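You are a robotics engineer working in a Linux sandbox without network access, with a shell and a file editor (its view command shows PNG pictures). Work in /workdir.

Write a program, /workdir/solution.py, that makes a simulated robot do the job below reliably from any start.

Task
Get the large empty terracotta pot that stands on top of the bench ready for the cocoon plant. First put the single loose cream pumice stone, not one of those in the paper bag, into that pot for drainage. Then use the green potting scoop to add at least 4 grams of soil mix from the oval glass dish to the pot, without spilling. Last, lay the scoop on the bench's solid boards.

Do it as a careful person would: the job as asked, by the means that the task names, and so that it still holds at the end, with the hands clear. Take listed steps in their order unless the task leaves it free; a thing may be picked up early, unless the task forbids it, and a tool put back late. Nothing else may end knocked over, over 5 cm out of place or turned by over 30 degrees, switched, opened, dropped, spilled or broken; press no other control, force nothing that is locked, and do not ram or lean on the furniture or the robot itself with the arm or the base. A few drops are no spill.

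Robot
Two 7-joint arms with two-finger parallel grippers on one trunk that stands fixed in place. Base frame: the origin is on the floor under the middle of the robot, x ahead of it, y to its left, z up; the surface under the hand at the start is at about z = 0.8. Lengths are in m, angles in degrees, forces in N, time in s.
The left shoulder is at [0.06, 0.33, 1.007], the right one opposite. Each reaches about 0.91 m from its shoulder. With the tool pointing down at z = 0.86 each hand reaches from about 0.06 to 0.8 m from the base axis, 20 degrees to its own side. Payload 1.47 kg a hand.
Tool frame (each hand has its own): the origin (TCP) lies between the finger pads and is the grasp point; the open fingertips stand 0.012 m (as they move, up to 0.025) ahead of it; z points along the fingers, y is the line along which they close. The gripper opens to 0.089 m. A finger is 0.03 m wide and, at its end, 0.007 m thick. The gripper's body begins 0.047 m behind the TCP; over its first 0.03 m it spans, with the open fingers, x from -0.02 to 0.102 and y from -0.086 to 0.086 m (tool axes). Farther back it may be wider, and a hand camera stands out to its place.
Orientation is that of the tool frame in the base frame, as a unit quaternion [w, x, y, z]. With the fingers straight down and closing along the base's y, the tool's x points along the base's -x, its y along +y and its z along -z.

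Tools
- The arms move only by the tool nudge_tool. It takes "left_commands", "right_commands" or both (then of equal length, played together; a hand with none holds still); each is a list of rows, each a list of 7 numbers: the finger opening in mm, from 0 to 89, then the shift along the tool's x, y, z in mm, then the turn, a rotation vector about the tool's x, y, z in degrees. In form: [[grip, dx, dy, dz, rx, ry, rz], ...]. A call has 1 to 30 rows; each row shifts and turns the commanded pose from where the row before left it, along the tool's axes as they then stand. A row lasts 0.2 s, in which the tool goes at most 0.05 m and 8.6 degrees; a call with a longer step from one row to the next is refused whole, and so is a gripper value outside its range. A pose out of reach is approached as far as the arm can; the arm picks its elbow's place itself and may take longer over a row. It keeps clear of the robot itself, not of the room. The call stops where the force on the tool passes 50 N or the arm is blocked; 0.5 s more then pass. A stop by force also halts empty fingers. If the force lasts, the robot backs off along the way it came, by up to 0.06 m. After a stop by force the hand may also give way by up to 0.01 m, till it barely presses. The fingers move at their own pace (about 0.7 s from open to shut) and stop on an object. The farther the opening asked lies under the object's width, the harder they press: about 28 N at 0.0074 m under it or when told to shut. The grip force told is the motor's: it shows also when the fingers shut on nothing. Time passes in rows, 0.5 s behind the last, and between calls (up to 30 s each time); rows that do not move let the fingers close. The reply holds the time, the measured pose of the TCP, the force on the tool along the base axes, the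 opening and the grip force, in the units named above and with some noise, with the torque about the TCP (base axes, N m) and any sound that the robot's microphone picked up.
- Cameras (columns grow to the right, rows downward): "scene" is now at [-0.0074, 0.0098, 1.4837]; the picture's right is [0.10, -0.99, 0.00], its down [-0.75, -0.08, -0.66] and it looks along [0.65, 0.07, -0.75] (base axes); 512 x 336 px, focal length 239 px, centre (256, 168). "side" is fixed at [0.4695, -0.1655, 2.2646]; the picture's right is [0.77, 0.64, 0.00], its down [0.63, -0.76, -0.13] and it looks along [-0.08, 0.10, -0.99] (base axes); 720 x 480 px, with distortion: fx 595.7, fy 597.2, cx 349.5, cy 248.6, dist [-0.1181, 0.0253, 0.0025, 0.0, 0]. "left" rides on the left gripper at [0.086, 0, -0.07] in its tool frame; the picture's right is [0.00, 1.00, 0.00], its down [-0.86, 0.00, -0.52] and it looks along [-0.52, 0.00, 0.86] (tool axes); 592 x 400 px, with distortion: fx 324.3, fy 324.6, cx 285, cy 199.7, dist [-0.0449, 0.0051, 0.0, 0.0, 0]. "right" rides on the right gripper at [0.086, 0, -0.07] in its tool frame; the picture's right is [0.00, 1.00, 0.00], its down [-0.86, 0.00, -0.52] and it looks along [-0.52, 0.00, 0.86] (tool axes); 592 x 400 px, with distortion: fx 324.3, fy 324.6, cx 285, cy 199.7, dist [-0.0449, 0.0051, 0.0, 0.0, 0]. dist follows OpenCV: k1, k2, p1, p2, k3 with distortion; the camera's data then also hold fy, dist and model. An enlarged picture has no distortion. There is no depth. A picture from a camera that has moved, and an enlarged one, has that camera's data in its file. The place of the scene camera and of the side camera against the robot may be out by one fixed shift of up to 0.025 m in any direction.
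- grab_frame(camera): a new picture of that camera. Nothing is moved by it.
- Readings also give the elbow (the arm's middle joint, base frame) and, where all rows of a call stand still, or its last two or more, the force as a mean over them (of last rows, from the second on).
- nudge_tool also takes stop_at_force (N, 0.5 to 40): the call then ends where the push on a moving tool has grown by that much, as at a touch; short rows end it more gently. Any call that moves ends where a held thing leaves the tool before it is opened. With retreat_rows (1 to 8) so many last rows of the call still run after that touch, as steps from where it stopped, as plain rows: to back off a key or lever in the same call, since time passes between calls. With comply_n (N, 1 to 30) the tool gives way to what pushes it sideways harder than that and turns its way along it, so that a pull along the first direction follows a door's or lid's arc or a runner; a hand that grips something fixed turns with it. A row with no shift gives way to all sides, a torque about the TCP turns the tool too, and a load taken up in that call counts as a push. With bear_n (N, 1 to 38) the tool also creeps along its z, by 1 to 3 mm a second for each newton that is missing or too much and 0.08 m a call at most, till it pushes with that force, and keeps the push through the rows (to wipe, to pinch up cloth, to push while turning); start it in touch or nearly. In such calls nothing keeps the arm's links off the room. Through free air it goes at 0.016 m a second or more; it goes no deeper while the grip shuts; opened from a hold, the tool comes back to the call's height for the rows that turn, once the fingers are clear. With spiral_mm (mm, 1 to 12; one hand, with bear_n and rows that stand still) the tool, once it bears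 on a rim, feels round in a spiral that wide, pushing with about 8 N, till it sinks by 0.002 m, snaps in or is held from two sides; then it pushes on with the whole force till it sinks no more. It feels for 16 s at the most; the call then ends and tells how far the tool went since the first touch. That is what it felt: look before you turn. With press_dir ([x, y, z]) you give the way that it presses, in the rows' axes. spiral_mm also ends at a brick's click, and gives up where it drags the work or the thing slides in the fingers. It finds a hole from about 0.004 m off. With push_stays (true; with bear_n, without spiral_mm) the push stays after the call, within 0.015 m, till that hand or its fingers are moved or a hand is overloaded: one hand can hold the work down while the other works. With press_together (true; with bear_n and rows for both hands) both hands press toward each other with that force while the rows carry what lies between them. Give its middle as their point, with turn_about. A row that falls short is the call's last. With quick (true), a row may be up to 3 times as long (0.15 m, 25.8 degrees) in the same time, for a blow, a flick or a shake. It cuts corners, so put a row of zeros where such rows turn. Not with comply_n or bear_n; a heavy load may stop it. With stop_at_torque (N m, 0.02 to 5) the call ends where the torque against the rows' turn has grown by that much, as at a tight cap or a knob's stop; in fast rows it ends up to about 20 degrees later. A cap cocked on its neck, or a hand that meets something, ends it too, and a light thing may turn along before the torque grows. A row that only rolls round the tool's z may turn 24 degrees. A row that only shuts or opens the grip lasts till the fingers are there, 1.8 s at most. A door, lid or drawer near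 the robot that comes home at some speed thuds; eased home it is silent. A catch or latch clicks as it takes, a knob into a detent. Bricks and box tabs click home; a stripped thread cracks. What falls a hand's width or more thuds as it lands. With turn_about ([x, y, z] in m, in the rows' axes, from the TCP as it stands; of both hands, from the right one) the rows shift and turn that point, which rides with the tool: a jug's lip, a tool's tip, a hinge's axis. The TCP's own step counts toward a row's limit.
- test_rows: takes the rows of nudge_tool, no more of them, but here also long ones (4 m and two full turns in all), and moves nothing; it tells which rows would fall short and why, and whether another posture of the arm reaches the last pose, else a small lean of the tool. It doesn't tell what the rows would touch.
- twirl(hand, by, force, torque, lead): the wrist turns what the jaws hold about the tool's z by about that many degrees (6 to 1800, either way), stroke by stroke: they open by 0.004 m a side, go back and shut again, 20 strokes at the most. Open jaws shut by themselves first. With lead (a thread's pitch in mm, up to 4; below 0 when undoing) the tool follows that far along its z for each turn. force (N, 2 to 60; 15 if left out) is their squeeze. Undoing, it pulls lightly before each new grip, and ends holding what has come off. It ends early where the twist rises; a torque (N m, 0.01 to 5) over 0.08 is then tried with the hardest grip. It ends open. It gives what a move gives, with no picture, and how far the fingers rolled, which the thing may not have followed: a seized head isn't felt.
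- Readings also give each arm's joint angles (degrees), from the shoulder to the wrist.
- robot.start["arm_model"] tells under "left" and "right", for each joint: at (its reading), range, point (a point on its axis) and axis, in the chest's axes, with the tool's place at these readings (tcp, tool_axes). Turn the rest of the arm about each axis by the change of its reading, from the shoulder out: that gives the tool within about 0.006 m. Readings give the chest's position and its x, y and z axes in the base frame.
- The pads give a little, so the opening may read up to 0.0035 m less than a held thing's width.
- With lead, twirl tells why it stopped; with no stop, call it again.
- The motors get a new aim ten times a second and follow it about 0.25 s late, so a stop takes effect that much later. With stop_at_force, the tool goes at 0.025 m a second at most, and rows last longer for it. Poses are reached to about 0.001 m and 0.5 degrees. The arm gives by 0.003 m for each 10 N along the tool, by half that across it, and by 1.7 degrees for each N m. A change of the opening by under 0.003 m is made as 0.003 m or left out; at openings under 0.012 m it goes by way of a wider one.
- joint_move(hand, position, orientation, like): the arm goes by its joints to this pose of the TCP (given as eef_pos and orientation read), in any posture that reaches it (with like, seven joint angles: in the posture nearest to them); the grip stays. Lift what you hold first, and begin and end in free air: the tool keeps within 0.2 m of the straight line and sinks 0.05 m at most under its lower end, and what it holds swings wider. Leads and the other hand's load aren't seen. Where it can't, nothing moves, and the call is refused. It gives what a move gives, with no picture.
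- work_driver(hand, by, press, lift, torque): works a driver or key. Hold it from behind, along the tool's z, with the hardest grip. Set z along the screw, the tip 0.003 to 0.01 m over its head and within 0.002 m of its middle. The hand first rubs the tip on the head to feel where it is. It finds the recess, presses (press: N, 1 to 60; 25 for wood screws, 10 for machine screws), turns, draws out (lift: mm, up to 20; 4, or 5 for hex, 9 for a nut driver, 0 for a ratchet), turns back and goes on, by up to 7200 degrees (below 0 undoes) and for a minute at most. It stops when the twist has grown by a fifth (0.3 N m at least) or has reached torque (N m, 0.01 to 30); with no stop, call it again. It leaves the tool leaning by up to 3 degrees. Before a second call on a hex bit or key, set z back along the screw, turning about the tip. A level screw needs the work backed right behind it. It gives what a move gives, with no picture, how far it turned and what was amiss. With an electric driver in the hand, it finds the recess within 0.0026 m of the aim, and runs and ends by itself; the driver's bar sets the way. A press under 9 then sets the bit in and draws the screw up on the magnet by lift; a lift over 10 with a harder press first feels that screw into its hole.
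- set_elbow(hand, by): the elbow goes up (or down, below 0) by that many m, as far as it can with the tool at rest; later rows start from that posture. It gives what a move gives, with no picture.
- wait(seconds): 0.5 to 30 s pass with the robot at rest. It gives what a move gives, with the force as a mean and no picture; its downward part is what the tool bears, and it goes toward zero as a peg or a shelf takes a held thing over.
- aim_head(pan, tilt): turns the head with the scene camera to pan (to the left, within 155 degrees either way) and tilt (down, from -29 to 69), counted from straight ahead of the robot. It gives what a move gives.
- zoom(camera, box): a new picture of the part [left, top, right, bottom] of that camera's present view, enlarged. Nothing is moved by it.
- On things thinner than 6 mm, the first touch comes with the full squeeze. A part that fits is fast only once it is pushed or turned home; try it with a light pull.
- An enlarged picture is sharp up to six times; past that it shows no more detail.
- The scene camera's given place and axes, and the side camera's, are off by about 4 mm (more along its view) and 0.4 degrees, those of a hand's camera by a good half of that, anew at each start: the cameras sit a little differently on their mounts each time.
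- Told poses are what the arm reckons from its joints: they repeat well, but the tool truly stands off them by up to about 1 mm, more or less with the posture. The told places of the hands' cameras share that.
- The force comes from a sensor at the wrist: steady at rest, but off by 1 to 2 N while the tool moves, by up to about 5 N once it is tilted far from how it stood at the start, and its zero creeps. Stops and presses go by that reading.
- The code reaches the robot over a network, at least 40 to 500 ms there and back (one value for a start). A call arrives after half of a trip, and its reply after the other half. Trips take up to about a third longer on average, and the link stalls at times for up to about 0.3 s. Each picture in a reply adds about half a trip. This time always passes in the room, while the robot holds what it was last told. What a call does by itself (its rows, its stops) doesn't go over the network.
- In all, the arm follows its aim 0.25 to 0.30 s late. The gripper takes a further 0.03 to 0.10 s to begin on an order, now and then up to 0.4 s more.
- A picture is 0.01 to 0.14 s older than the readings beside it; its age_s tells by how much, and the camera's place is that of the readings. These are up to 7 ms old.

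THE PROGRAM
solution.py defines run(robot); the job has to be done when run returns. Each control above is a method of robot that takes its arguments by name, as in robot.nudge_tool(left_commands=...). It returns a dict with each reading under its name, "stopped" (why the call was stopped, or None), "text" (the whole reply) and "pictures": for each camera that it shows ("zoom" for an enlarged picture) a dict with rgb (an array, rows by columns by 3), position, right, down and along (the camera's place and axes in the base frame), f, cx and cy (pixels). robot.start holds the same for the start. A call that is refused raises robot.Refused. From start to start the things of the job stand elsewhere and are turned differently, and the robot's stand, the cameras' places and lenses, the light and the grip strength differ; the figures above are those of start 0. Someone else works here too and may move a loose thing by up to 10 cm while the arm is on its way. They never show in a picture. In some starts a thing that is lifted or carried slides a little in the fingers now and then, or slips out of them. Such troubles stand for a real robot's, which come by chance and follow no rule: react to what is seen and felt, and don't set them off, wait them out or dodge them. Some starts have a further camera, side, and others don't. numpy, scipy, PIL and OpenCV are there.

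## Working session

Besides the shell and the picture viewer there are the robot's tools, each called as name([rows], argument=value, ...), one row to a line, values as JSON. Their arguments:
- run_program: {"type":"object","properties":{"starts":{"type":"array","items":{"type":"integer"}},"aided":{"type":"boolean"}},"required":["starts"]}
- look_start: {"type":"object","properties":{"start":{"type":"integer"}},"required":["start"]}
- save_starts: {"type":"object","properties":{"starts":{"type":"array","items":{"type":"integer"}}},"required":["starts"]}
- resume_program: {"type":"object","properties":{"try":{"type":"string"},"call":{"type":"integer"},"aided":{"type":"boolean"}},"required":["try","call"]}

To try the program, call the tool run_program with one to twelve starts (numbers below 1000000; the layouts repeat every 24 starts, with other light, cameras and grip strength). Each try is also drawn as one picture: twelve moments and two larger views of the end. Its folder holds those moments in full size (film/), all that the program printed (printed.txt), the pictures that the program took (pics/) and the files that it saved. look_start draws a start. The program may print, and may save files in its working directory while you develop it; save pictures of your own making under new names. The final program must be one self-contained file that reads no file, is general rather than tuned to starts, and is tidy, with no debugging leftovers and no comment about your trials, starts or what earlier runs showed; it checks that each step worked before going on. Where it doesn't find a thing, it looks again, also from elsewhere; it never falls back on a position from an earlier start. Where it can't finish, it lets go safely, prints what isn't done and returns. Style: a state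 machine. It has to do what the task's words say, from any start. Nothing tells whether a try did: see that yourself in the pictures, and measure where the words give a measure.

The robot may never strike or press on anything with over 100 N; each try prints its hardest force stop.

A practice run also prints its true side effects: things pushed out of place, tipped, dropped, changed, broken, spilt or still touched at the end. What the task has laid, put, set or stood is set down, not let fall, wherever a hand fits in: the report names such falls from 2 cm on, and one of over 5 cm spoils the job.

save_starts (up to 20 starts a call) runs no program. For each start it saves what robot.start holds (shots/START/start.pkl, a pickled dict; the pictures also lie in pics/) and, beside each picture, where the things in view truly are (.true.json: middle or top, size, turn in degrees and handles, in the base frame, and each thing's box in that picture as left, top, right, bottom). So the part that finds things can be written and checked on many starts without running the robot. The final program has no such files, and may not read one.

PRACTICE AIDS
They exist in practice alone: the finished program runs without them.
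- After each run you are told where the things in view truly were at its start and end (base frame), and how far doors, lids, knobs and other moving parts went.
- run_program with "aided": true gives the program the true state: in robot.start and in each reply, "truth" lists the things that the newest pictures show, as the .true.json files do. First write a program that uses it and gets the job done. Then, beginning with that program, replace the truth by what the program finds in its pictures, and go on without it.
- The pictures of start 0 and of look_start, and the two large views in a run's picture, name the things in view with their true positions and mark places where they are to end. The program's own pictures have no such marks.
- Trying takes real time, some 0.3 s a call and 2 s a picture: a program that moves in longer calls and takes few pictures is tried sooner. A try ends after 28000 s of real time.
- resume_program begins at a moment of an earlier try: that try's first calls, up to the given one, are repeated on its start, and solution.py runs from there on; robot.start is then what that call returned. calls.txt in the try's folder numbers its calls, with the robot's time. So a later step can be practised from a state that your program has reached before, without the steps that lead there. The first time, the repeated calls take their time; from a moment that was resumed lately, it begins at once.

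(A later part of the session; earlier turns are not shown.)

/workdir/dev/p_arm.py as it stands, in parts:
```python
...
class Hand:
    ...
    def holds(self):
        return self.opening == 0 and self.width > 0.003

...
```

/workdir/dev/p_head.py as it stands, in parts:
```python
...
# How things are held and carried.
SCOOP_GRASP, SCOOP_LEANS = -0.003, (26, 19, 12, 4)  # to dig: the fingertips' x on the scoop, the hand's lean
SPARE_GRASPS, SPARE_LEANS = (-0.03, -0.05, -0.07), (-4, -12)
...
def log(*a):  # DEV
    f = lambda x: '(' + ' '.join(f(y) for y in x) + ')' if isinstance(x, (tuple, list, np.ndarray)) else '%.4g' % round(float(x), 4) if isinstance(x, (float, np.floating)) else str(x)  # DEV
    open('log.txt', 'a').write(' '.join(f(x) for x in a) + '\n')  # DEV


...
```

View /workdir/dev/s390.png

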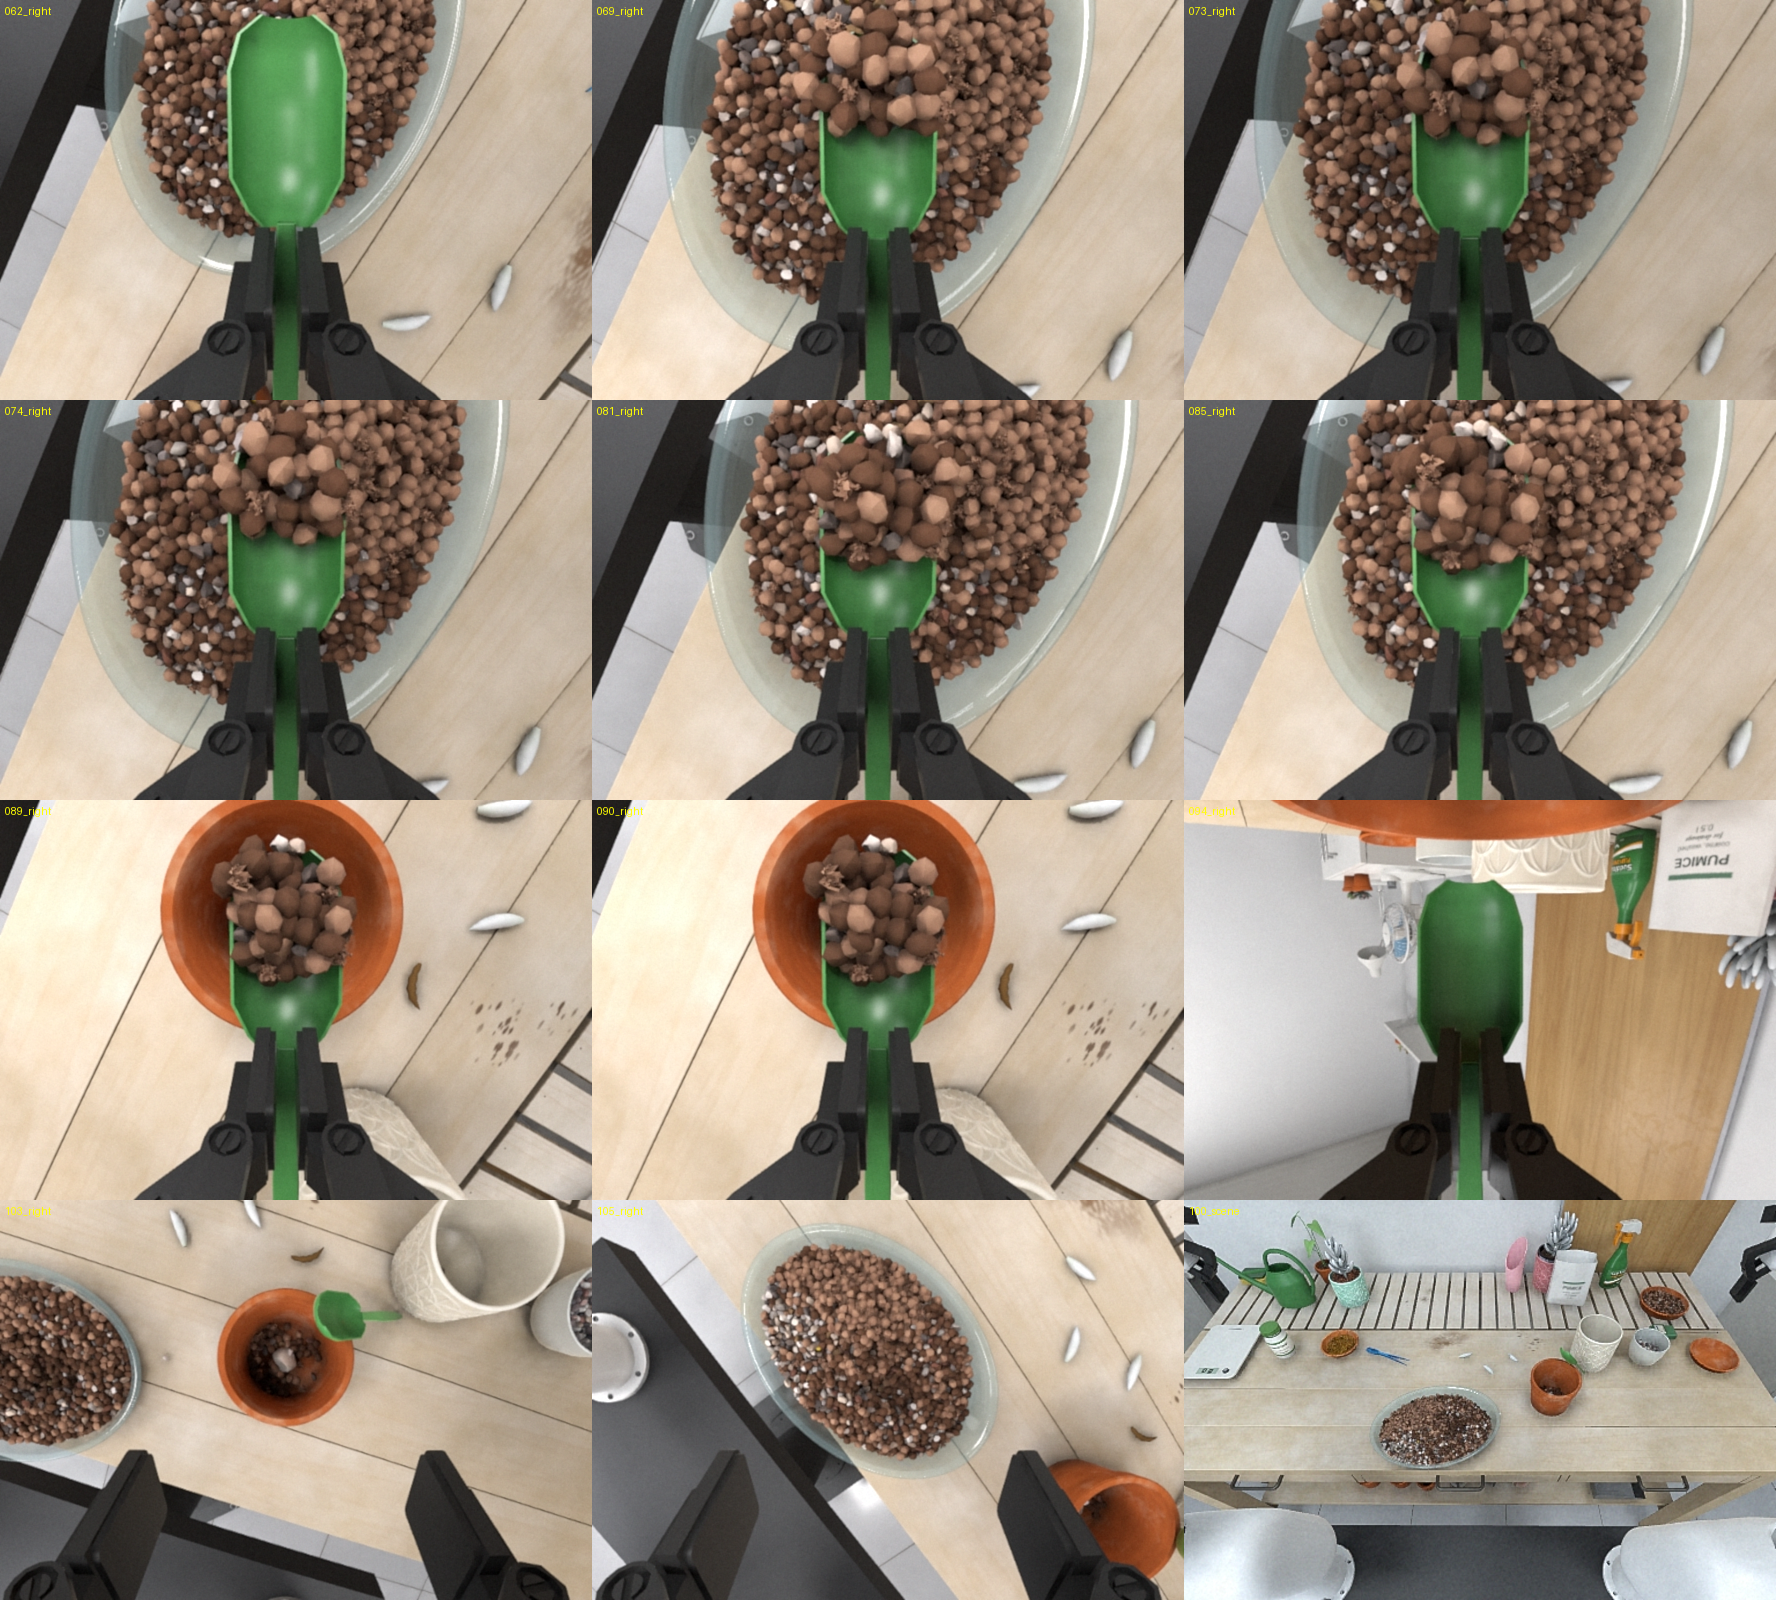

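```bash
cd /workdir; for d in runs/03[2345]_start*; do if grep -q "lost what" $d/printed.txt 2>/dev/null && [ -f $d/log.txt ]; then echo "== $d"; grep -E "^hold|^!!|^lean|^== (pick_scoop|dig|pour|lay_scoop|fetch)" $d/log.txt | cut -c1-110; fi; done | head -230
```

```text
== runs/033_start336
== pick_scoop 55.2
lean 26
== dig 72.6
!! the right hand lost what it held
== pick_scoop 81.4
lean None
== fetch_scoop 81.4
== dig 103.7
hold 1 (0.0005 -0.002 0.0258) 20.07 -0.0342 load 0
hold 0.8645 (-0.0011 -0.0021 0.0236) 21.15 0.4583 load 9.14
hold 0.8318 (-0.0108 -0.002 0.021) 26.7 0.4496 load 8.71
hold 0.8318 (-0.0108 -0.0021 0.0207) 27.57 0.701 load 8.6
hold 0.757 (-0.0157 -0.0021 0.0173) 31.12 0.673 load 10.5
hold 0.771 (-0.0145 -0.002 0.0163) 31.51 -0.1176 load 11.38
== pour 148
hold 0.7897 (-0.0164 -0.0024 0.0152) 34.6 -0.1019 load 11.77
!! the right hand lost what it held
== pick_scoop 164.1
lean None
== fetch_scoop 164.1
== lay_scoop 184.7
hold 0.9953 (0.0237 -0.0018 0.0338) 19.84 -0.2231 load 0
== pick_scoop 197.6
lean 26
== dig 213.7
hold 1 (0.0009 -0.0016 0.022) 22.31 0.0059 load 1.23
hold 0.9159 (-0.0014 -0.0022 0.0202) 23.75 0.0285 load 7.41
hold 0.9112 (-0.0068 -0.0019 0.0174) 26.51 -0.576 load 7.82
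hold 0.9252 (-0.0055 -0.0023 0.0164) 28.41 -1.491 load 7.97
hold 0.8551 (-0.0063 -0.0019 0.0161) 27.86 -1.722 load 9.38
hold 0.8505 (-0.0089 -0.0017 0.0153) 28.31 -1.804 load 9.5
hold 0.8551 (-0.0096 -0.0016 0.0158) 27.26 -1.804 load 9.36
hold 0.8178 (-0.012 -0.0022 0.0157) 28.17 -1.758 load 13.56
hold 0.8411 (-0.0117 -0.0022 0.0157) 28.13 -1.578 load 14.16
== pour 281.6
hold 0.8411 (-0.01 -0.0014 0.015) 29.73 -0.7332 load 14.6
hold 0.986 (-0.0149 -0.0023 0.0139) 33.81 -0.8469 load 0
== lay_scoop 302.1
hold 0.9673 (-0.0154 -0.0024 0.0138) 32.26 -0.7689 load 0
== runs/033_start343
== pick_scoop 57.8
lean 26
!! the right hand lost what it held
== pick_scoop 81.6
lean 26
!! the right hand lost what it held
== pick_scoop 105.9
lean 26
== dig 125
hold 1 (-0.0007 -0.0006 0.0225) 22.53 0.017 load 0
hold 0.8458 (-0.0016 -0 0.0222) 23.45 -0.1319 load 10.15
hold 0.8738 (-0.0019 -0.0003 0.0239) 22.1 1.055 load 12.88
== pour 153
hold 0.8925 (-0.0005 0.0001 0.0237) 23.54 -0.1809 load 13.2
hold 0.9766 (-0.0055 0.0001 0.0215) 26.26 -1.04 load 0
== lay_scoop 174.1
hold 1 (-0.0078 -0.0016 0.0221) 25.31 -0.5543 load 0
== runs/033_start344
== pick_scoop 54.3
lean 26
!! the right hand lost what it held
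== pick_scoop 80.3
lean 4
== dig 99.5
hold 1 (0.0016 0.0012 0.0168) -1.206 0.5669 load 0
hold 0.9206 (-0.0046 0.0016 0.0174) -0.2744 1.412 load 12.21
hold 0.9673 (-0.0049 0.0017 0.0179) -0.3551 1.432 load 15.1
== pour 130.8
hold 0.9626 (-0.006 0.0013 0.0167) 3.679 1.506 load 15.29
hold 0.7477 (-0.0059 0.0016 0.0181) 2.962 1.408 load 0
== lay_scoop 150.1
hold 0.9626 (-0.006 0.0012 0.0186) 0.1977 -0.4679 load 0
!! the right hand lost what it held
== pick_scoop 162.8
lean 26
== lay_scoop 180.9
hold 1 (0.0051 0.0003 0.0212) 22.38 -0.205 load 0
== runs/034_start352
!! the left hand lost what it held
!! the stone is not where it seemed to be
!! the stone is not where it seemed to be
== pick_scoop 151.1
lean 26
== dig 173.4
hold 1 (0.0048 -0.0017 0.0185) 20.95 0.0783 load 0
hold 0.8738 (0.0057 -0.0013 0.0167) 21.72 -0.462 load 12.71
hold 0.9299 (0.0073 -0.0016 0.0151) 24.31 -0.8015 load 15.97
== pour 204.3
hold 0.8972 (0.0045 -0.0012 0.0148) 28.27 -0.729 load 15.84
hold 0.9813 (0.0032 -0.0017 0.0157) 27.42 -0.1339 load 0
== lay_scoop 227
hold 1 (0.0001 -0.0023 0.0139) 27.88 -0.5801 load 0
== runs/035_start0
== pick_scoop 26.6
lean 26
== dig 47.4
!! the right hand lost what it held
== pick_scoop 70.4
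lean None
== fetch_scoop 70.4
== lay_scoop 96.4
hold 1 (0.0407 -0.002 0.0404) 19.67 -0.7023 load 0
== pick_scoop 112.7
lean 26
== dig 133.3
hold 1 (0.0026 -0.0025 0.0225) 21.66 0.0881 load 0
hold 0.9159 (0.0038 -0.0025 0.0219) 22.02 0.4126 load 10.72
hold 0.9019 (0.0045 -0.0024 0.0219) 22.16 1.506 load 11.7
== pour 162.8
hold 0.9019 (0.005 -0.0025 0.0224) 23.18 1.999 load 11.84
hold 0.9439 (0.0053 -0.0024 0.024) 23.72 1.754 load 0
== lay_scoop 184.9
hold 1 (0.0045 -0.0017 0.0228) 21.86 1.113 load 0
== runs/035_start12
== pick_scoop 21.1
lean 26
!! the right hand lost what it held
== pick_scoop 43.1
lean 26
== dig 59.2
!! the right hand lost what it held
== pick_scoop 79.3
lean None
== fetch_scoop 79.3
== lay_scoop 101.6
hold 1 (0.0556 0.0015 0.0441) 21.19 0.4293 load 0
== pick_scoop 113.7
lean 26
== dig 128.8
hold 1 (-0.0018 -0 0.0218) 24.02 0.4205 load 0
hold 0.8458 (-0.0015 0.0001 0.0216) 24.04 -0.1008 load 11.38
hold 0.8598 (-0.0009 0 0.0212) 24.86 0.5642 load 11.59
== pour 153.9
hold 0.8645 (0.0004 0.0002 0.0214) 26.24 -0.1102 load 11.75
hold 0.9813 (-0.0003 -0.0003 0.0222) 26.86 0.575 load 0
== lay_scoop 172.4
hold 1 (-0.0043 0.0006 0.021) 24.91 0.7555 load 0
== runs/035_start14
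== pick_scoop 24.7
lean 26
== dig 45
!! the right hand lost what it held
== pick_scoop 62.6
lean None
== fetch_scoop 62.6
== lay_scoop 85
hold 0.986 (0.0286 0.0012 0.0305) 19.54 -0.4083 load 0
== pick_scoop 97.8
lean 26
== dig 114.3
hold 1 (0.0052 -0.0004 0.0194) 21.66 0.0428 load 0
hold 0.972 (0.0062 -0.0002 0.0168) 23.82 0.0065 load 10.23
hold 1 (0.0073 0.0002 0.0171) 24.28 0.1869 load 12.46
== pour 141.1
hold 1 (0.0079 0.0002 0.0175) 24.94 0.129 load 12.63
hold 1 (0.0079 0.0003 0.0184) 25.55 0.1874 load 0
== lay_scoop 159.5
hold 1 (0.0069 0.0009 0.017) 24.38 0.4464 load 0
== runs/035_start18
== pick_scoop 23.3
lean 26
== dig 42.3
!! the right hand lost what it held
== pick_scoop 59.8
lean 26
== dig 79
hold 0.972 (0.0071 0.001 0.0191) 20.01 0.2571 load 0
hold 0.9019 (0.0082 0.0013 0.0169) 22.39 -0.1955 load 12.49
hold 0.9626 (0.0096 0.0015 0.0157) 23.19 0.0326 load 13.94
== pour 104.1
hold 0.9626 (0.0097 0.002 0.0164) 23.7 -0.4922 load 14.16
hold 0.9346 (0.0101 0.001 0.0181) 23.75 -1.039 load 0
== lay_scoop 125.1
hold 1 (0.0091 0.0016 0.0172) 22.63 -0.7225 load 0
== runs/035_start19
== pick_scoop 22.2
lean 26
!! the right hand lost what it held
== pick_scoop 49
lean 12
== dig 68.2
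!! the right hand lost what it held
== pick_scoop 85.3
lean None
== fetch_scoop 85.3
== dig 108.4
hold 0.9673 (0.0104 0.003 0.0194) 20.46 0.3946 load 0
hold 0.8458 (0.0105 0.0026 0.0192) 22.06 1.313 load 12.46
hold 0.8832 (0.011 0.0027 0.018) 22.41 1.468 load 15.41
== pour 133
hold 0.8458 (0.0108 0.0024 0.019) 23.27 2.709 load 15.58
hold 0.9579 (0.0107 0.0027 0.0187) 22.25 2.311 load 0
== lay_scoop 152.7
hold 1 (0.0114 0.0024 0.0181) 21.44 1.697 load 0
== runs/035_start4
== pick_scoop 22.2
lean 26
== dig 41.1
!! the right hand lost what it held
== pick_scoop 58.1
lean None
== fetch_scoop 58.1
!! the place is out of the right hand's reach
== pick_scoop 69
lean None
== fetch_scoop 69
!! the place is out of the right hand's reach
== pick_scoop 81.5
lean None
== fetch_scoop 81.5
!! the place is out of the right hand's reach
== pick_scoop 93.3
lean None
== fetch_scoop 93.3
!! the place is out of the right hand's reach
== pick_scoop 104.8
lean None
== fetch_scoop 104.8
!! the place is out of the right hand's reach
== pick_scoop 116.3
lean None
== fetch_scoop 116.3
!! the place is out of the right hand's reach
== pick_scoop 127.9
lean None
== fetch_scoop 127.9
!! the place is out of the right hand's reach
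== pick_scoop 140.3
```

```bash
cd /workdir; cat dev/p_vis.py | sed -n '/^def find_scoop/,$p' | head -260; cat dev/build.py
```

```text
def find_scoop(view, middle, half):
    """The green shape of the scoop, taken to lie on the boards, or None."""
    plan = Plan(view, at_height(middle, SCOOP_REST_Z), half, 0.002)
    green = (Tones(plan.rgb, 0.7).green > GREEN) & plan.seen
    score, place, heading = best_match(plan, green, SCOOP_OUTLINE, 0.016, range(0, 360, 5))
    log('scoop', score, place, heading)  # DEV
    return lying_scoop(place, heading) if score > 0.45 else None


def sight_scoop(view, near):
    """Points in line with the handle's end and with the bowl of a scoop that lies any way."""
    plan = Plan(view, at_height(near, SOIL_Z), 0.22, 0.001)
    green = plan.closed((Tones(plan.rgb, 1.0).green > GREEN) & plan.seen, 0.004)
    sights = []
    for patch in plan.blobs(green, 10e-4):
        points = plan.points[patch]
        middle, (length, width), direction = spread(points)
        along = (points - middle) @ direction
        along *= np.sign((along ** 3).sum())
        log('patch', 1e4 * plan.area(patch), middle, length, width)  # DEV
        if 2.5 * width < length < 0.16 and apart(middle, near) < 0.13:
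            sights.append(np.array([points[along > along.max() - 0.003].mean(0), middle]))
    if not sights:
        raise Setback("the scoop is not there")
    return min(sights, key=lambda sight: apart(sight[1], near))


def triangulate_scoop(views, sights):
    """The scoop's pose from two sights of it, by cameras that stand apart across its length."""
    normals = [np.cross(*(sight - view.eye)) for view, sight in zip(views, sights)]
    axis = np.cross(*normals)
    axis *= np.sign(axis @ (sights[0][1] - sights[0][0])) / np.linalg.norm(axis)
    ray = sights[0][0] - views[0].eye
    end = views[0].eye + ray * (normals[1] @ (views[1].eye - views[0].eye)) / (normals[1] @ ray)
    log('placed', end + SCOOP_TIP[0] * axis, heading_of(axis), pitch_of(axis))  # DEV
    if not BENCH_Z - 0.01 < end[2] < BENCH_Z + 0.2:
        raise Setback("it is not clear how the scoop lies")
    return Pose(end + SCOOP_TIP[0] * axis, scoop_axes(heading_of(axis), pitch_of(axis)))


def fit_scoop(view, guess, slack):
    """Lay the scoop's outline on the green edges in the view. Slack tells how far the guess may be
    out, along and about the scoop's axes. Gives the pose and the share of the outline that fits."""
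    green = (Tones(view.rgb, 1.0).green > GREEN).astype(np.uint8)
    green = cv2.morphologyEx(green, cv2.MORPH_OPEN, np.ones((3, 3)))
    depth = cv2.distanceTransform(green, cv2.DIST_L2, 5) - cv2.distanceTransform(1 - green, cv2.DIST_L2, 5)
    depth = cv2.GaussianBlur(depth, (0, 0), 1.0)

    def posed(x):
        change = x * slack
        return guess @ Pose(change[:3], Rotation.from_rotvec(change[3:], degrees=True).as_matrix())

    def misses(x):
        points = posed(x).apply(SCOOP_OUTLINE)
        pixels = view.pixels(points)
        metres = np.linalg.norm(points - view.eye, axis=1) / view.focal[0]
        return np.where(view.shows(pixels), sample(depth, pixels[:, ::-1]) * metres, 0.0015)

    def residuals(x, scale):
        miss = misses(x) / scale
        return np.r_[miss / np.sqrt(1 + miss ** 2), x]

    fits = []
    for slide in (0.0, -0.8, 0.8):
        x = np.array([slide, 0, 0, 0, 0, 0])
        for scale in (0.003, 0.001):
            fit = least_squares(residuals, x, args=(scale,), max_nfev=25)
            x = fit.x
        fits.append((fit.cost, tuple(x)))
    x = np.array(min(fits)[1])
    return posed(x), float((np.abs(misses(x)) < 0.002).mean())


def soil_in_bowl(view, scoop, tool):
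    """The area of the bowl that soil covers ahead of the fingers; what lies beyond the picture counts like its edge."""
    points = grid(np.array([0.058, 0.0, -0.005]), (0.033, 0.016), 0.001)
    pixels = view.pixels(scoop.apply(points))
    covered = sample(Tones(view.rgb, 1.0).green, pixels[..., ::-1]) < 0.5 * GREEN
    inside = np.abs(points[..., 1]) < np.interp(points[..., 0], *np.transpose(BOWL_EDGE)) - 0.004
    ahead = pixels[..., 1] < view.pixels(tool.apply([0.02, 0.0, FINGERTIPS]))[1]
    return float((covered & inside & ahead).sum()) * 0.001 ** 2


class PotFloor:
    """The floor of the pot, seen from above."""

    def __init__(self, view, pot):
        self.plan = Plan(view, at_height(pot, POT_FLOOR_Z + 0.008), 0.06, 0.0005)
        self.tones = Tones(self.plan.rgb, 2.5)
        self.floor = self.plan.within(pot, 0.045)

    def stone_area(self):
        clay = np.median(self.tones.red[~self.floor])
        pale = (self.tones.red < 0.6 * clay) & (self.tones.light > np.median(self.tones.light[self.floor]))
        return self.plan.area(self.plan.opened(pale & self.floor, 0.006))

    def soil_area(self, before):
        """The area that has become duller and darker, against the pot's wall, since the earlier view."""
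        duller = before.tones.red - self.tones.red + 0.3 * (before.tones.light - self.tones.light)
        soil = (duller - np.median(duller[~self.floor]) > 0.13) & self.floor
        return self.plan.area(self.plan.opened(soil, 0.002))


class Bench:
    """Where the solid boards lie bare and how tall the clutter may be, leaving out the given things."""

    def __init__(self, view, things):
        self.plan = plan = Plan(view, WORK_MIDDLE, (0.35, 0.8), 0.003)
        without_seams = cv2.medianBlur(cv2.morphologyEx(plan.rgb, cv2.MORPH_CLOSE, np.ones((3, 1))), 5)
        tones = Tones(without_seams, 0.8)
        middle = plan.within(WORK_MIDDLE, 0.5) & (np.abs(plan.points[..., 0] - WORK_MIDDLE[0]) < 0.15)
        light, red, yellow = (t - np.median(t[middle]) for t in (tones.light, tones.red, tones.yellow))
        edge = sum(np.hypot(*np.gradient(t)) for t in (light, 2 * yellow))
        plain = (edge < 0.035) & (light > -0.6) & (np.abs(red) < 0.1) & (np.abs(yellow) < 0.18) & plan.seen
        boards, covered = self._wide_parts(plain), np.zeros(plain.shape, np.uint8)
        for points in things:
            cells = plan.cell(view.on_plane(view.pixels(points), BENCH_Z))
            cv2.fillConvexPoly(covered, cv2.convexHull(cells[:, ::-1].astype(np.int32)), 1)
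        top, far = hull(boards), plan.points[..., 0] > WORK_MIDDLE[0]
        covered = top & (cv2.dilate(covered, plan.disc(0.021)) > 0)
        between = self._wide_parts(plain | covered) & ~far  # farther off, the things may hide the foot of clutter
        bare = plan.closed(boards | covered | between, 0.006)
        self.room = ndimage.distance_transform_edt(bare) * plan.step
        clutter = plan.opened(~bare & (top | far), 0.018)
        bulk = ndimage.maximum_filter(ndimage.distance_transform_edt(clutter), 15) * plan.step
        self.heights = np.minimum(3 * bulk, TALLEST_CLUTTER) * clutter

    def _wide_parts(self, mask):
        wide = self.plan.blobs(self.plan.opened(self.plan.closed(mask, 0.003), 0.021), 0.03)
        if not wide:
            raise Setback("the bench's boards are not in view")
        return np.any(wide, axis=0)

    def room_at(self, points):
        return sample(self.room, self.plan.cell(points))

    def surrounds(self, place):
        return (self.room_at(place + 0.035 * CIRCLE) > 0).mean() > 0.45

    def height_at(self, points, margin):
        return sample(self.heights, self.plan.cell(points[:, None] + margin * CIRCLE[::4])).max(1)


import sys,re
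s=''.join(open('/workdir/dev/'+f).read() for f in ('p_head.py','p_vis.py','p_arm.py','p_job.py'))
if 'final' in sys.argv: s=''.join(l for l in s.splitlines(True) if not l.rstrip().endswith('# DEV')); s=re.sub(r'\n{4,}','\n\n\n',s)
for a in sys.argv[1:]:
    if a.endswith('.py'): s+='\n\n'+open('/workdir/dev/'+a).read()
compile(s,'solution.py','exec'); open('/workdir/solution.py','w').write(s); print(s.count('\n'),'lines')
```

```bash
cd /workdir/dev; cp p_head.py p_head.b; cp p_job.py p_job.b; cp p_arm.py p_arm.b; cp p_vis.py p_vis.b; python build.py; ls f_*.py; python - <<'E'
import glob,re,collections
# drift of the hold, by lean, over all logged tries of recent builds
rows=collections.defaultdict(list)
for f in sorted(glob.glob('/workdir/runs/0[23][0-9]_start*/log.txt')):
    lean=None; holds=[]
    def flush(lost):
        if lean and len(holds)>=3: rows[lean].append((holds[-1][0]-holds[0][0],holds[-1][1]-holds[0][1],holds[-1][2]-holds[0][2],lost,f.split('/')[3]))
    for l in open(f):
        if l.startswith('lean'): flush(0); lean=l.split()[1]; holds=[]
        m=re.match(r'hold \S+ \((\S+) (\S+) (\S+)\) (\S+)',l)
        if m: holds.append((float(m[1]),float(m[3]),float(m[4])))
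        if 'right hand lost' in l: flush(1); holds=[]; lean=None
    flush(0)
import numpy as np
for k,v in rows.items():
    a=np.array([r[:4] for r in v]); print(k,len(v),'dx pct',np.round(1000*np.percentile(a[:,0],[0,5,50,95,100]),1),'dpitch',np.round(np.percentile(a[:,2],[0,5,50,95,100]),1),'lost',[(r[4],round(1000*r[0])) for r in v if r[3]])
E
```

```text
1270 lines
f_move.py
f_paths.py
f_stone.py
26 75 dx pct [-28.3 -15.1  -0.2   2.6   2.9] dpitch [-1.5  0.4  3.2 11.8 16.6] lost [('024_start194', -6), ('026_start194', -9), ('027_start192', -28)]
12 6 dx pct [-3.5 -3.4 -0.   1.2  1.3] dpitch [-1.4 -1.3 -0.3  2.9  3.7] lost []
None 7 dx pct [-16.9 -13.5   0.1   1.4   1.5] dpitch [-0.6 -0.2  2.4 12.1 14.5] lost [('033_start336', -17)]
4 5 dx pct [-7.6 -6.2 -0.3  0.8  0.8] dpitch [0.3 0.3 0.8 1.3 1.4] lost [('033_start344', -8)]
19 6 dx pct [-27.7 -25.2 -10.1  -1.5  -1.2] dpitch [ 0.1  0.8  5.9 18.5 22. ] lost []
```

run_program(starts=[390,391], aided=true)

```text
start 390: the program ran to its end; ended at 174 s after 95 calls; force stops 0; side effects: none; picture: runs/040_start390/film.png
truly, at the start (base frame, m): pumice stone middle [0.468, 0.358, 0.811], turned 89.0 degrees; large terracotta pot middle [0.471, -0.194, 0.849], turned -80.0 degrees; green potting scoop middle [0.395, -0.336, 0.804], turned -19.0 degrees; oval glass dish middle [0.369, 0.105, 0.826], turned -80.0 degrees; potting bench top [0.51, 0.05, 0.8], turned -90.0 degrees; cream glazed pot middle [0.625, -0.335, 0.858], turned -90.0 degrees; shrivelled leaf middle [0.593, -0.182, 0.803], turned -55.0 degrees; cocoon plant leaf middle [0.578, -0.028, 0.805], turned 40.0 degrees; cocoon plant leaf middle [0.633, 0.041, 0.805], turned -70.0 degrees; cocoon plant leaf middle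 [0.622, -0.103, 0.805], turned -140.0 degrees; pebble cup middle [0.625, -0.495, 0.838], turned -90.0 degrees; sprung prong of the tweezer spoon middle [0.615, 0.261, 0.805], turned to -0.0 degrees (shut 0.0, open 15.0)
truly, at the end (base frame, m): pumice stone middle [0.468, -0.196, 0.818], turned 34.0 degrees; large terracotta pot middle [0.471, -0.194, 0.849], turned -80.0 degrees; green potting scoop middle [0.381, -0.367, 0.804], turned 90.0 degrees; oval glass dish middle [0.369, 0.105, 0.826], turned -80.0 degrees; potting bench top [0.51, 0.05, 0.8], turned -90.0 degrees; lid middle [0.65, 0.605, 0.894], turned -90.0 degrees; pebble cup middle [0.625, -0.495, 0.838], turned -90.0 degrees; fertiliser jar middle [0.65, 0.605, 0.849], turned -90.0 degrees; cream glazed pot middle [0.625, -0.335, 0.858], turned -90.0 degrees; fertiliser saucer middle [0.675, 0.44, 0.809], turned -90.0 degrees; kitchen scale tare button middle [0.559, 0.74, 0.819], slid to -0.0 (shut 0.0, open 0.002)
truly, parts that move: sprung prong of the tweezer spoon turns from 0 (shut) to 15 (open) degrees: -0 at the start, -0 to -0 on the way, -0 at the end; kitchen scale tare button slides from 0 (shut) to 2 (open) mm: -0 at the start, -0 to -0 on the way, -0 at the end; label drawer slides from 0 (shut) to 320 (open) mm: 0 at the start, 0 to 0 on the way, 0 at the end; tool drawer slides from 0 (shut) to 320 (open) mm: 0 at the start, 0 to 0 on the way, 0 at the end; cloth drawer slides from 0 (shut) to 320 (open) mm: 0 at the start, 0 to 0 on the way, 0 at the end
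soil area 37.0 poured 13.0 {'survey': 2}
Done: the stone and the soil mix are in the pot, and the scoop lies on the bench.

start 391: the program ran to its end; ended at 205 s after 127 calls; force stops 0; side effects: none; picture: runs/040_start391/film.png
truly, at the start (base frame, m): pumice stone middle [0.337, 0.402, 0.811], turned -177.0 degrees; large terracotta pot middle [0.387, -0.175, 0.849], turned 113.0 degrees; green potting scoop middle [0.453, -0.374, 0.804], turned 50.0 degrees; oval glass dish middle [0.44, 0.15, 0.826], turned -90.0 degrees; potting bench top [0.51, 0.1, 0.8], turned -90.0 degrees; cocoon plant leaf middle [0.578, 0.022, 0.805], turned 40.0 degrees; cocoon plant leaf middle [0.633, 0.091, 0.805], turned -70.0 degrees
truly, at the end (base frame, m): pumice stone middle [0.39, -0.183, 0.818], turned 140.0 degrees; large terracotta pot middle [0.387, -0.175, 0.849], turned 113.0 degrees; green potting scoop middle [0.467, -0.448, 0.804], turned 60.0 degrees; oval glass dish middle [0.44, 0.15, 0.826], turned -90.0 degrees; potting bench top [0.51, 0.1, 0.8], turned -90.0 degrees; lid middle [0.65, 0.655, 0.894], turned -90.0 degrees; pebble cup middle [0.625, -0.445, 0.838], turned -90.0 degrees; fertiliser jar middle [0.65, 0.655, 0.849], turned -90.0 degrees; cream glazed pot middle [0.625, -0.285, 0.858], turned -90.0 degrees; fertiliser saucer middle [0.675, 0.49, 0.809], turned -90.0 degrees; pot saucer middle [0.625, -0.66, 0.81], turned -90.0 degrees; tweezer spoon middle [0.631, 0.335, 0.805], turned 70.0 degrees; sprung prong of the tweezer spoon middle [0.615, 0.311, 0.805], turned to -0.0 degrees (shut 0.0, open 15.0)
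truly, parts that move: sprung prong of the tweezer spoon turns from 0 (shut) to 15 (open) degrees: -0 at the start, -0 to -0 on the way, -0 at the end; label drawer slides from 0 (shut) to 320 (open) mm: 0 at the start, 0 to 0 on the way, 0 at the end; tool drawer slides from 0 (shut) to 320 (open) mm: 0 at the start, 0 to 0 on the way, 0 at the end; kitchen scale tare button slides from 0 (shut) to 2 (open) mm: -0 at the start, -0 to -0 on the way, -0 at the end; cloth drawer slides from 0 (shut) to 320 (open) mm: 0 at the start, 0 to 0 on the way, 0 at the end; meter needle turns from -48 (shut) to 48 (open) degrees: -46 at the start, -46 to -46 on the way, -46 at the end
pick_scoop: the right hand lost what it held
pick_scoop: the right hand lost what it held
soil area 32.2 poured 13.6 {'survey': 4, 'pick_scoop': 3, 'recover': 2}
Done: the stone and the soil mix are in the pot, and the scoop lies on the bench.
```

```bash
cd /workdir; wc -l solution.py; grep -E "^hold|^!!|^lean|^== (pick_scoop|dig|pour|lay_scoop|fetch)" runs/040_start390/log.txt | cut -c1-110; echo; sed -n '/== pick_scoop/,/== dig/p' runs/040_start391/log.txt | grep -E "nudge.*right|^!!|^lean|^==|inward|scoop at" | cut -c1-100 | head -70
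```

```text
1270 solution.py
== pick_scoop 56.5
lean 26
== dig 75
hold 1 (0.0048 0.001 0.0196) 21.73 -0.8868 load 0
hold 0.9393 (0.0049 0.001 0.0193) 22.63 -0.9693 load 9.85
hold 0.8785 (0.0006 0.0013 0.018) 26.59 -0.4396 load 10.89
hold 0.8785 (0.0016 0.0012 0.0168) 28.06 -0.0149 load 10.95
hold 0.8411 (0.0011 0.0013 0.0169) 26.55 -0.3221 load 12.06
hold 0.7757 (-0.0079 0.0012 0.0131) 31.34 -0.5594 load 12.54
== pour 126.8
hold 0.7757 (-0.0089 0.0011 0.013) 34.34 -0.2215 load 12.99
hold 0.9626 (-0.0175 0.0008 0.0099) 40.19 -1.037 load 0
== lay_scoop 147.6
hold 0.9486 (-0.0241 0.0008 0.0101) 41.41 -1.176 load 0

== pick_scoop 52.9
lean 26
  nudge t 55.3 right (0.4401 -0.5 1.16) w 0.0888 F (0.4 0.2 -0.4) (4 -10 -24 95 -4 94 -20) None
  nudge t 58 right (0.4463 -0.3836 1.031) w 0.0888 F (0.1 0.1 0) (4 -29 -20 138 15 57 -67) None
scoop at (0.451 -0.3735 0.8112) 49.81
  nudge t 60.1 right (0.442 -0.3844 0.9005) w 0.0336 F (0.4 -0.1 0.4) (10 -19 -28 151 25 38 -86) Non
scoop at (0.4512 -0.374 0.8112) 49.85
  nudge t 61.8 right (0.4415 -0.3853 0.8604) w 0.0336 F (-0.3 0 0.3) (14 -13 -31 152 34 32 -95) None
  nudge t 64.6 right (0.4427 -0.3851 0.8285) w 0.0336 F (-0.2 -0.2 0.9) (18 -6 -34 152 45 30 -105) s
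  nudge t 65.4 right (0.4426 -0.3838 0.8306) w 0.0336 F (0 0.1 -0.5) (18 -6 -33 152 44 30 -104) None
  nudge t 66.7 right (0.4428 -0.3843 0.8306) w 0.01 F (0.1 -0.1 -0.3) (18 -7 -33 152 44 29 -104) Non
  nudge t 68 right (0.4426 -0.3845 0.8504) w 0 F (0.4 0.5 0) (16 -11 -32 152 37 31 -97) stopped in r
!! the right hand lost what it held
== recover 68
  nudge t 69.5 right (0.4423 -0.3846 0.9603) w 0 F (0.5 0.3 0) (7 -25 -24 146 18 48 -78) None
  nudge t 70.9 right (0.4425 -0.3843 0.9598) w 0.0888 F (0.2 -0.2 -0.1) (7 -25 -25 146 18 48 -78) No
== survey 70.9
  nudge t 72.4 right (0.442 -0.3846 1.05) w 0.0888 F (0.1 0.1 0.1) (5 -29 -22 135 14 62 -70) None
== pick_scoop 74.3
lean 26
  nudge t 76.5 right (0.4402 -0.5002 1.16) w 0.0888 F (0.5 0.1 -0.1) (3 -10 -23 95 -4 94 -21) None
  nudge t 79.2 right (0.4443 -0.3847 1.03) w 0.0888 F (0.3 -0.5 -0.1) (3 -30 -20 139 15 57 -67) None
scoop at (0.4502 -0.3743 0.8112) 49.44
  nudge t 81.3 right (0.4413 -0.3856 0.9005) w 0.0336 F (0.4 -0.4 0.1) (10 -19 -28 150 25 38 -86) No
scoop at (0.4506 -0.3753 0.8112) 49.41
  nudge t 82.9 right (0.442 -0.3854 0.8604) w 0.0336 F (0.2 -0.1 0) (14 -13 -31 152 34 32 -95) None
  nudge t 85.7 right (0.4419 -0.3858 0.8287) w 0.034 F (-0.1 -0.2 0.5) (17 -6 -33 152 45 29 -104) st
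  nudge t 86.5 right (0.4414 -0.3856 0.8306) w 0.0336 F (0 0.1 -0.3) (17 -7 -33 152 44 29 -103) None
  nudge t 87.8 right (0.4414 -0.3856 0.8306) w 0.01 F (-0.1 -0.1 -0.4) (17 -7 -33 152 44 29 -103) No
  nudge t 89.1 right (0.4415 -0.3856 0.8506) w 0.01 F (0.1 -0.2 -0.4) (15 -11 -31 153 36 31 -97) Non
inward (0 0 0)
  nudge t 90.7 right (0.4408 -0.3858 0.9577) w 0 F (0.4 0.1 0.1) (6 -25 -24 146 18 47 -78) stopped i
!! the right hand lost what it held
== recover 90.7
  nudge t 92.1 right (0.4409 -0.3861 0.958) w 0.0888 F (0.4 -0.3 0.1) (6 -25 -24 146 18 47 -78) None
== survey 92.1
  nudge t 93.6 right (0.4401 -0.3858 1.05) w 0.0888 F (0.1 -0.3 -0.6) (4 -30 -21 135 14 62 -70) None
== pick_scoop 95.5
lean 26
  nudge t 97.8 right (0.4395 -0.5004 1.16) w 0.0888 F (-0.2 0 -0.6) (3 -10 -23 95 -4 94 -21) None
  nudge t 100.6 right (0.4283 -0.4036 1.03) w 0.0888 F (0.4 0.5 0) (-1 -31 -20 140 15 59 -71) None
scoop at (0.4346 -0.3919 0.8112) 48.47
  nudge t 102.7 right (0.4258 -0.402 0.9007) w 0.034 F (0.5 0.5 0.1) (5 -21 -27 152 24 39 -87) None
scoop at (0.4348 -0.3925 0.8112) 48.46
  nudge t 104.2 right (0.4258 -0.4035 0.8599) w 0.034 F (0.2 -0.1 -0.3) (10 -15 -31 154 32 33 -95) N
  nudge t 107 right (0.4259 -0.4028 0.8285) w 0.034 F (0.2 -0.2 0.4) (14 -8 -34 154 42 30 -105) stop
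  nudge t 107.9 right (0.4259 -0.4024 0.8304) w 0.034 F (0.3 -0.1 0.1) (14 -9 -33 154 41 30 -104) No
  nudge t 109.1 right (0.4258 -0.4024 0.8303) w 0.01 F (0.3 0 0.2) (14 -9 -33 154 41 30 -104) None
  nudge t 110.4 right (0.4248 -0.4025 0.8511) w 0.01 F (0.5 -0.1 -0.2) (11 -13 -32 154 34 32 -98) No
inward (0 0 0)
  nudge t 112.3 right (0.4256 -0.4022 0.9814) w 0.01 F (0.2 0.2 0) (2 -29 -23 145 17 53 -77) None
== dig 112.3
```

```bash
cd /workdir; python - <<'E'
from PIL import Image, ImageDraw
import glob
def sheet(files, out, cols=3):
    ims=[Image.open(f).convert('RGB').resize((592,400)) for f in files]
    S=Image.new('RGB',(592*cols,400*((len(ims)+cols-1)//cols)))
    for i,(im,n) in enumerate(zip(ims,files)):
        ImageDraw.Draw(im).text((5,5),n[5:],fill=(255,0,255))
        S.paste(im,(592*(i%cols),400*(i//cols)))
    S.save(out)
a=sorted(glob.glob('runs/033_start344/pics/*_right.png'))
print([x[-14:-10] for x in a])
sheet(['runs/039_start391/pics/051_right.png','runs/039_start391/pics/067_right.png','runs/039_start391/pics/080_right.png',a[6],a[8],a[11]],'dev/s391.png')
E
```

```text
['/000', '/007', '/048', '/050', '/068', '/070', '/082', '/089', '/093', '/097', '/098', '/102', '/107', '/119', '/121', '/132', '/138']
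```

View /workdir/dev/s391.png

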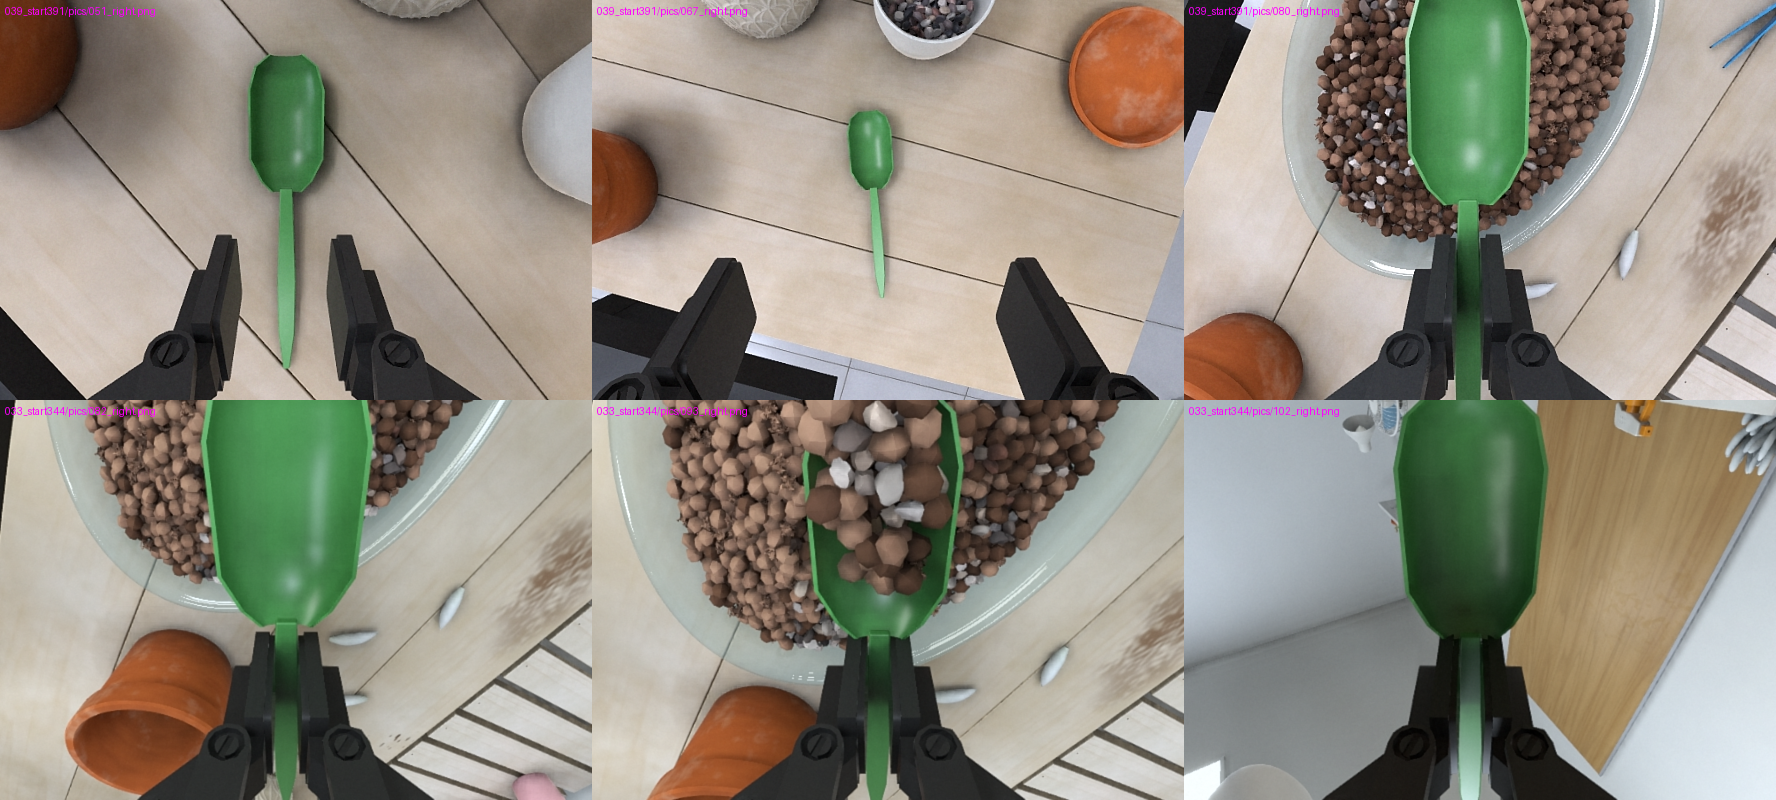

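```bash
cd /workdir/dev; sed -i 's/^SCOOP_GRASP, SCOOP_LEANS = -0.003, (26, 19, 12, 4)/SCOOP_GRASP, SCOOP_LEANS = -0.003, (6, 12, 19, 26)/' p_head.py; grep -n "^SCOOP_GRASP" p_head.py; python build.py
cat > holds.py <<'E'
import sys,glob,re
for d in sorted(glob.glob('/workdir/runs/%s_start*'%sys.argv[1])):
    out=[]; state=''
    for l in open(d+'/log.txt'):
        if l.startswith('=='): state=l.split()[1]
        if l.startswith('lean'): out.append('|L'+l.split()[1])
        m=re.match(r'hold (\S+) \((\S+) (\S+) (\S+)\) (\S+) \S+ load (\S+)',l)
        if m: out.append('%d,%d,%d:%d'%(round(1e3*float(m[2])),round(1e3*float(m[4])),round(float(m[5])),round(float(m[6]))))
        if l.startswith('!!'): out.append('[%s %s]'%(state,l[3:40].strip()))
    last=[l for l in open(d+'/printed.txt') if l.startswith('soil area')]
    print(d.split('start')[1],' '.join(out),'=>',last[-1].split()[2] if last else None)
E
```

```text
49:SCOOP_GRASP, SCOOP_LEANS = -0.003, (6, 12, 19, 26)  # to dig: the fingertips' x on the scoop, the hand's lean
1270 lines
```

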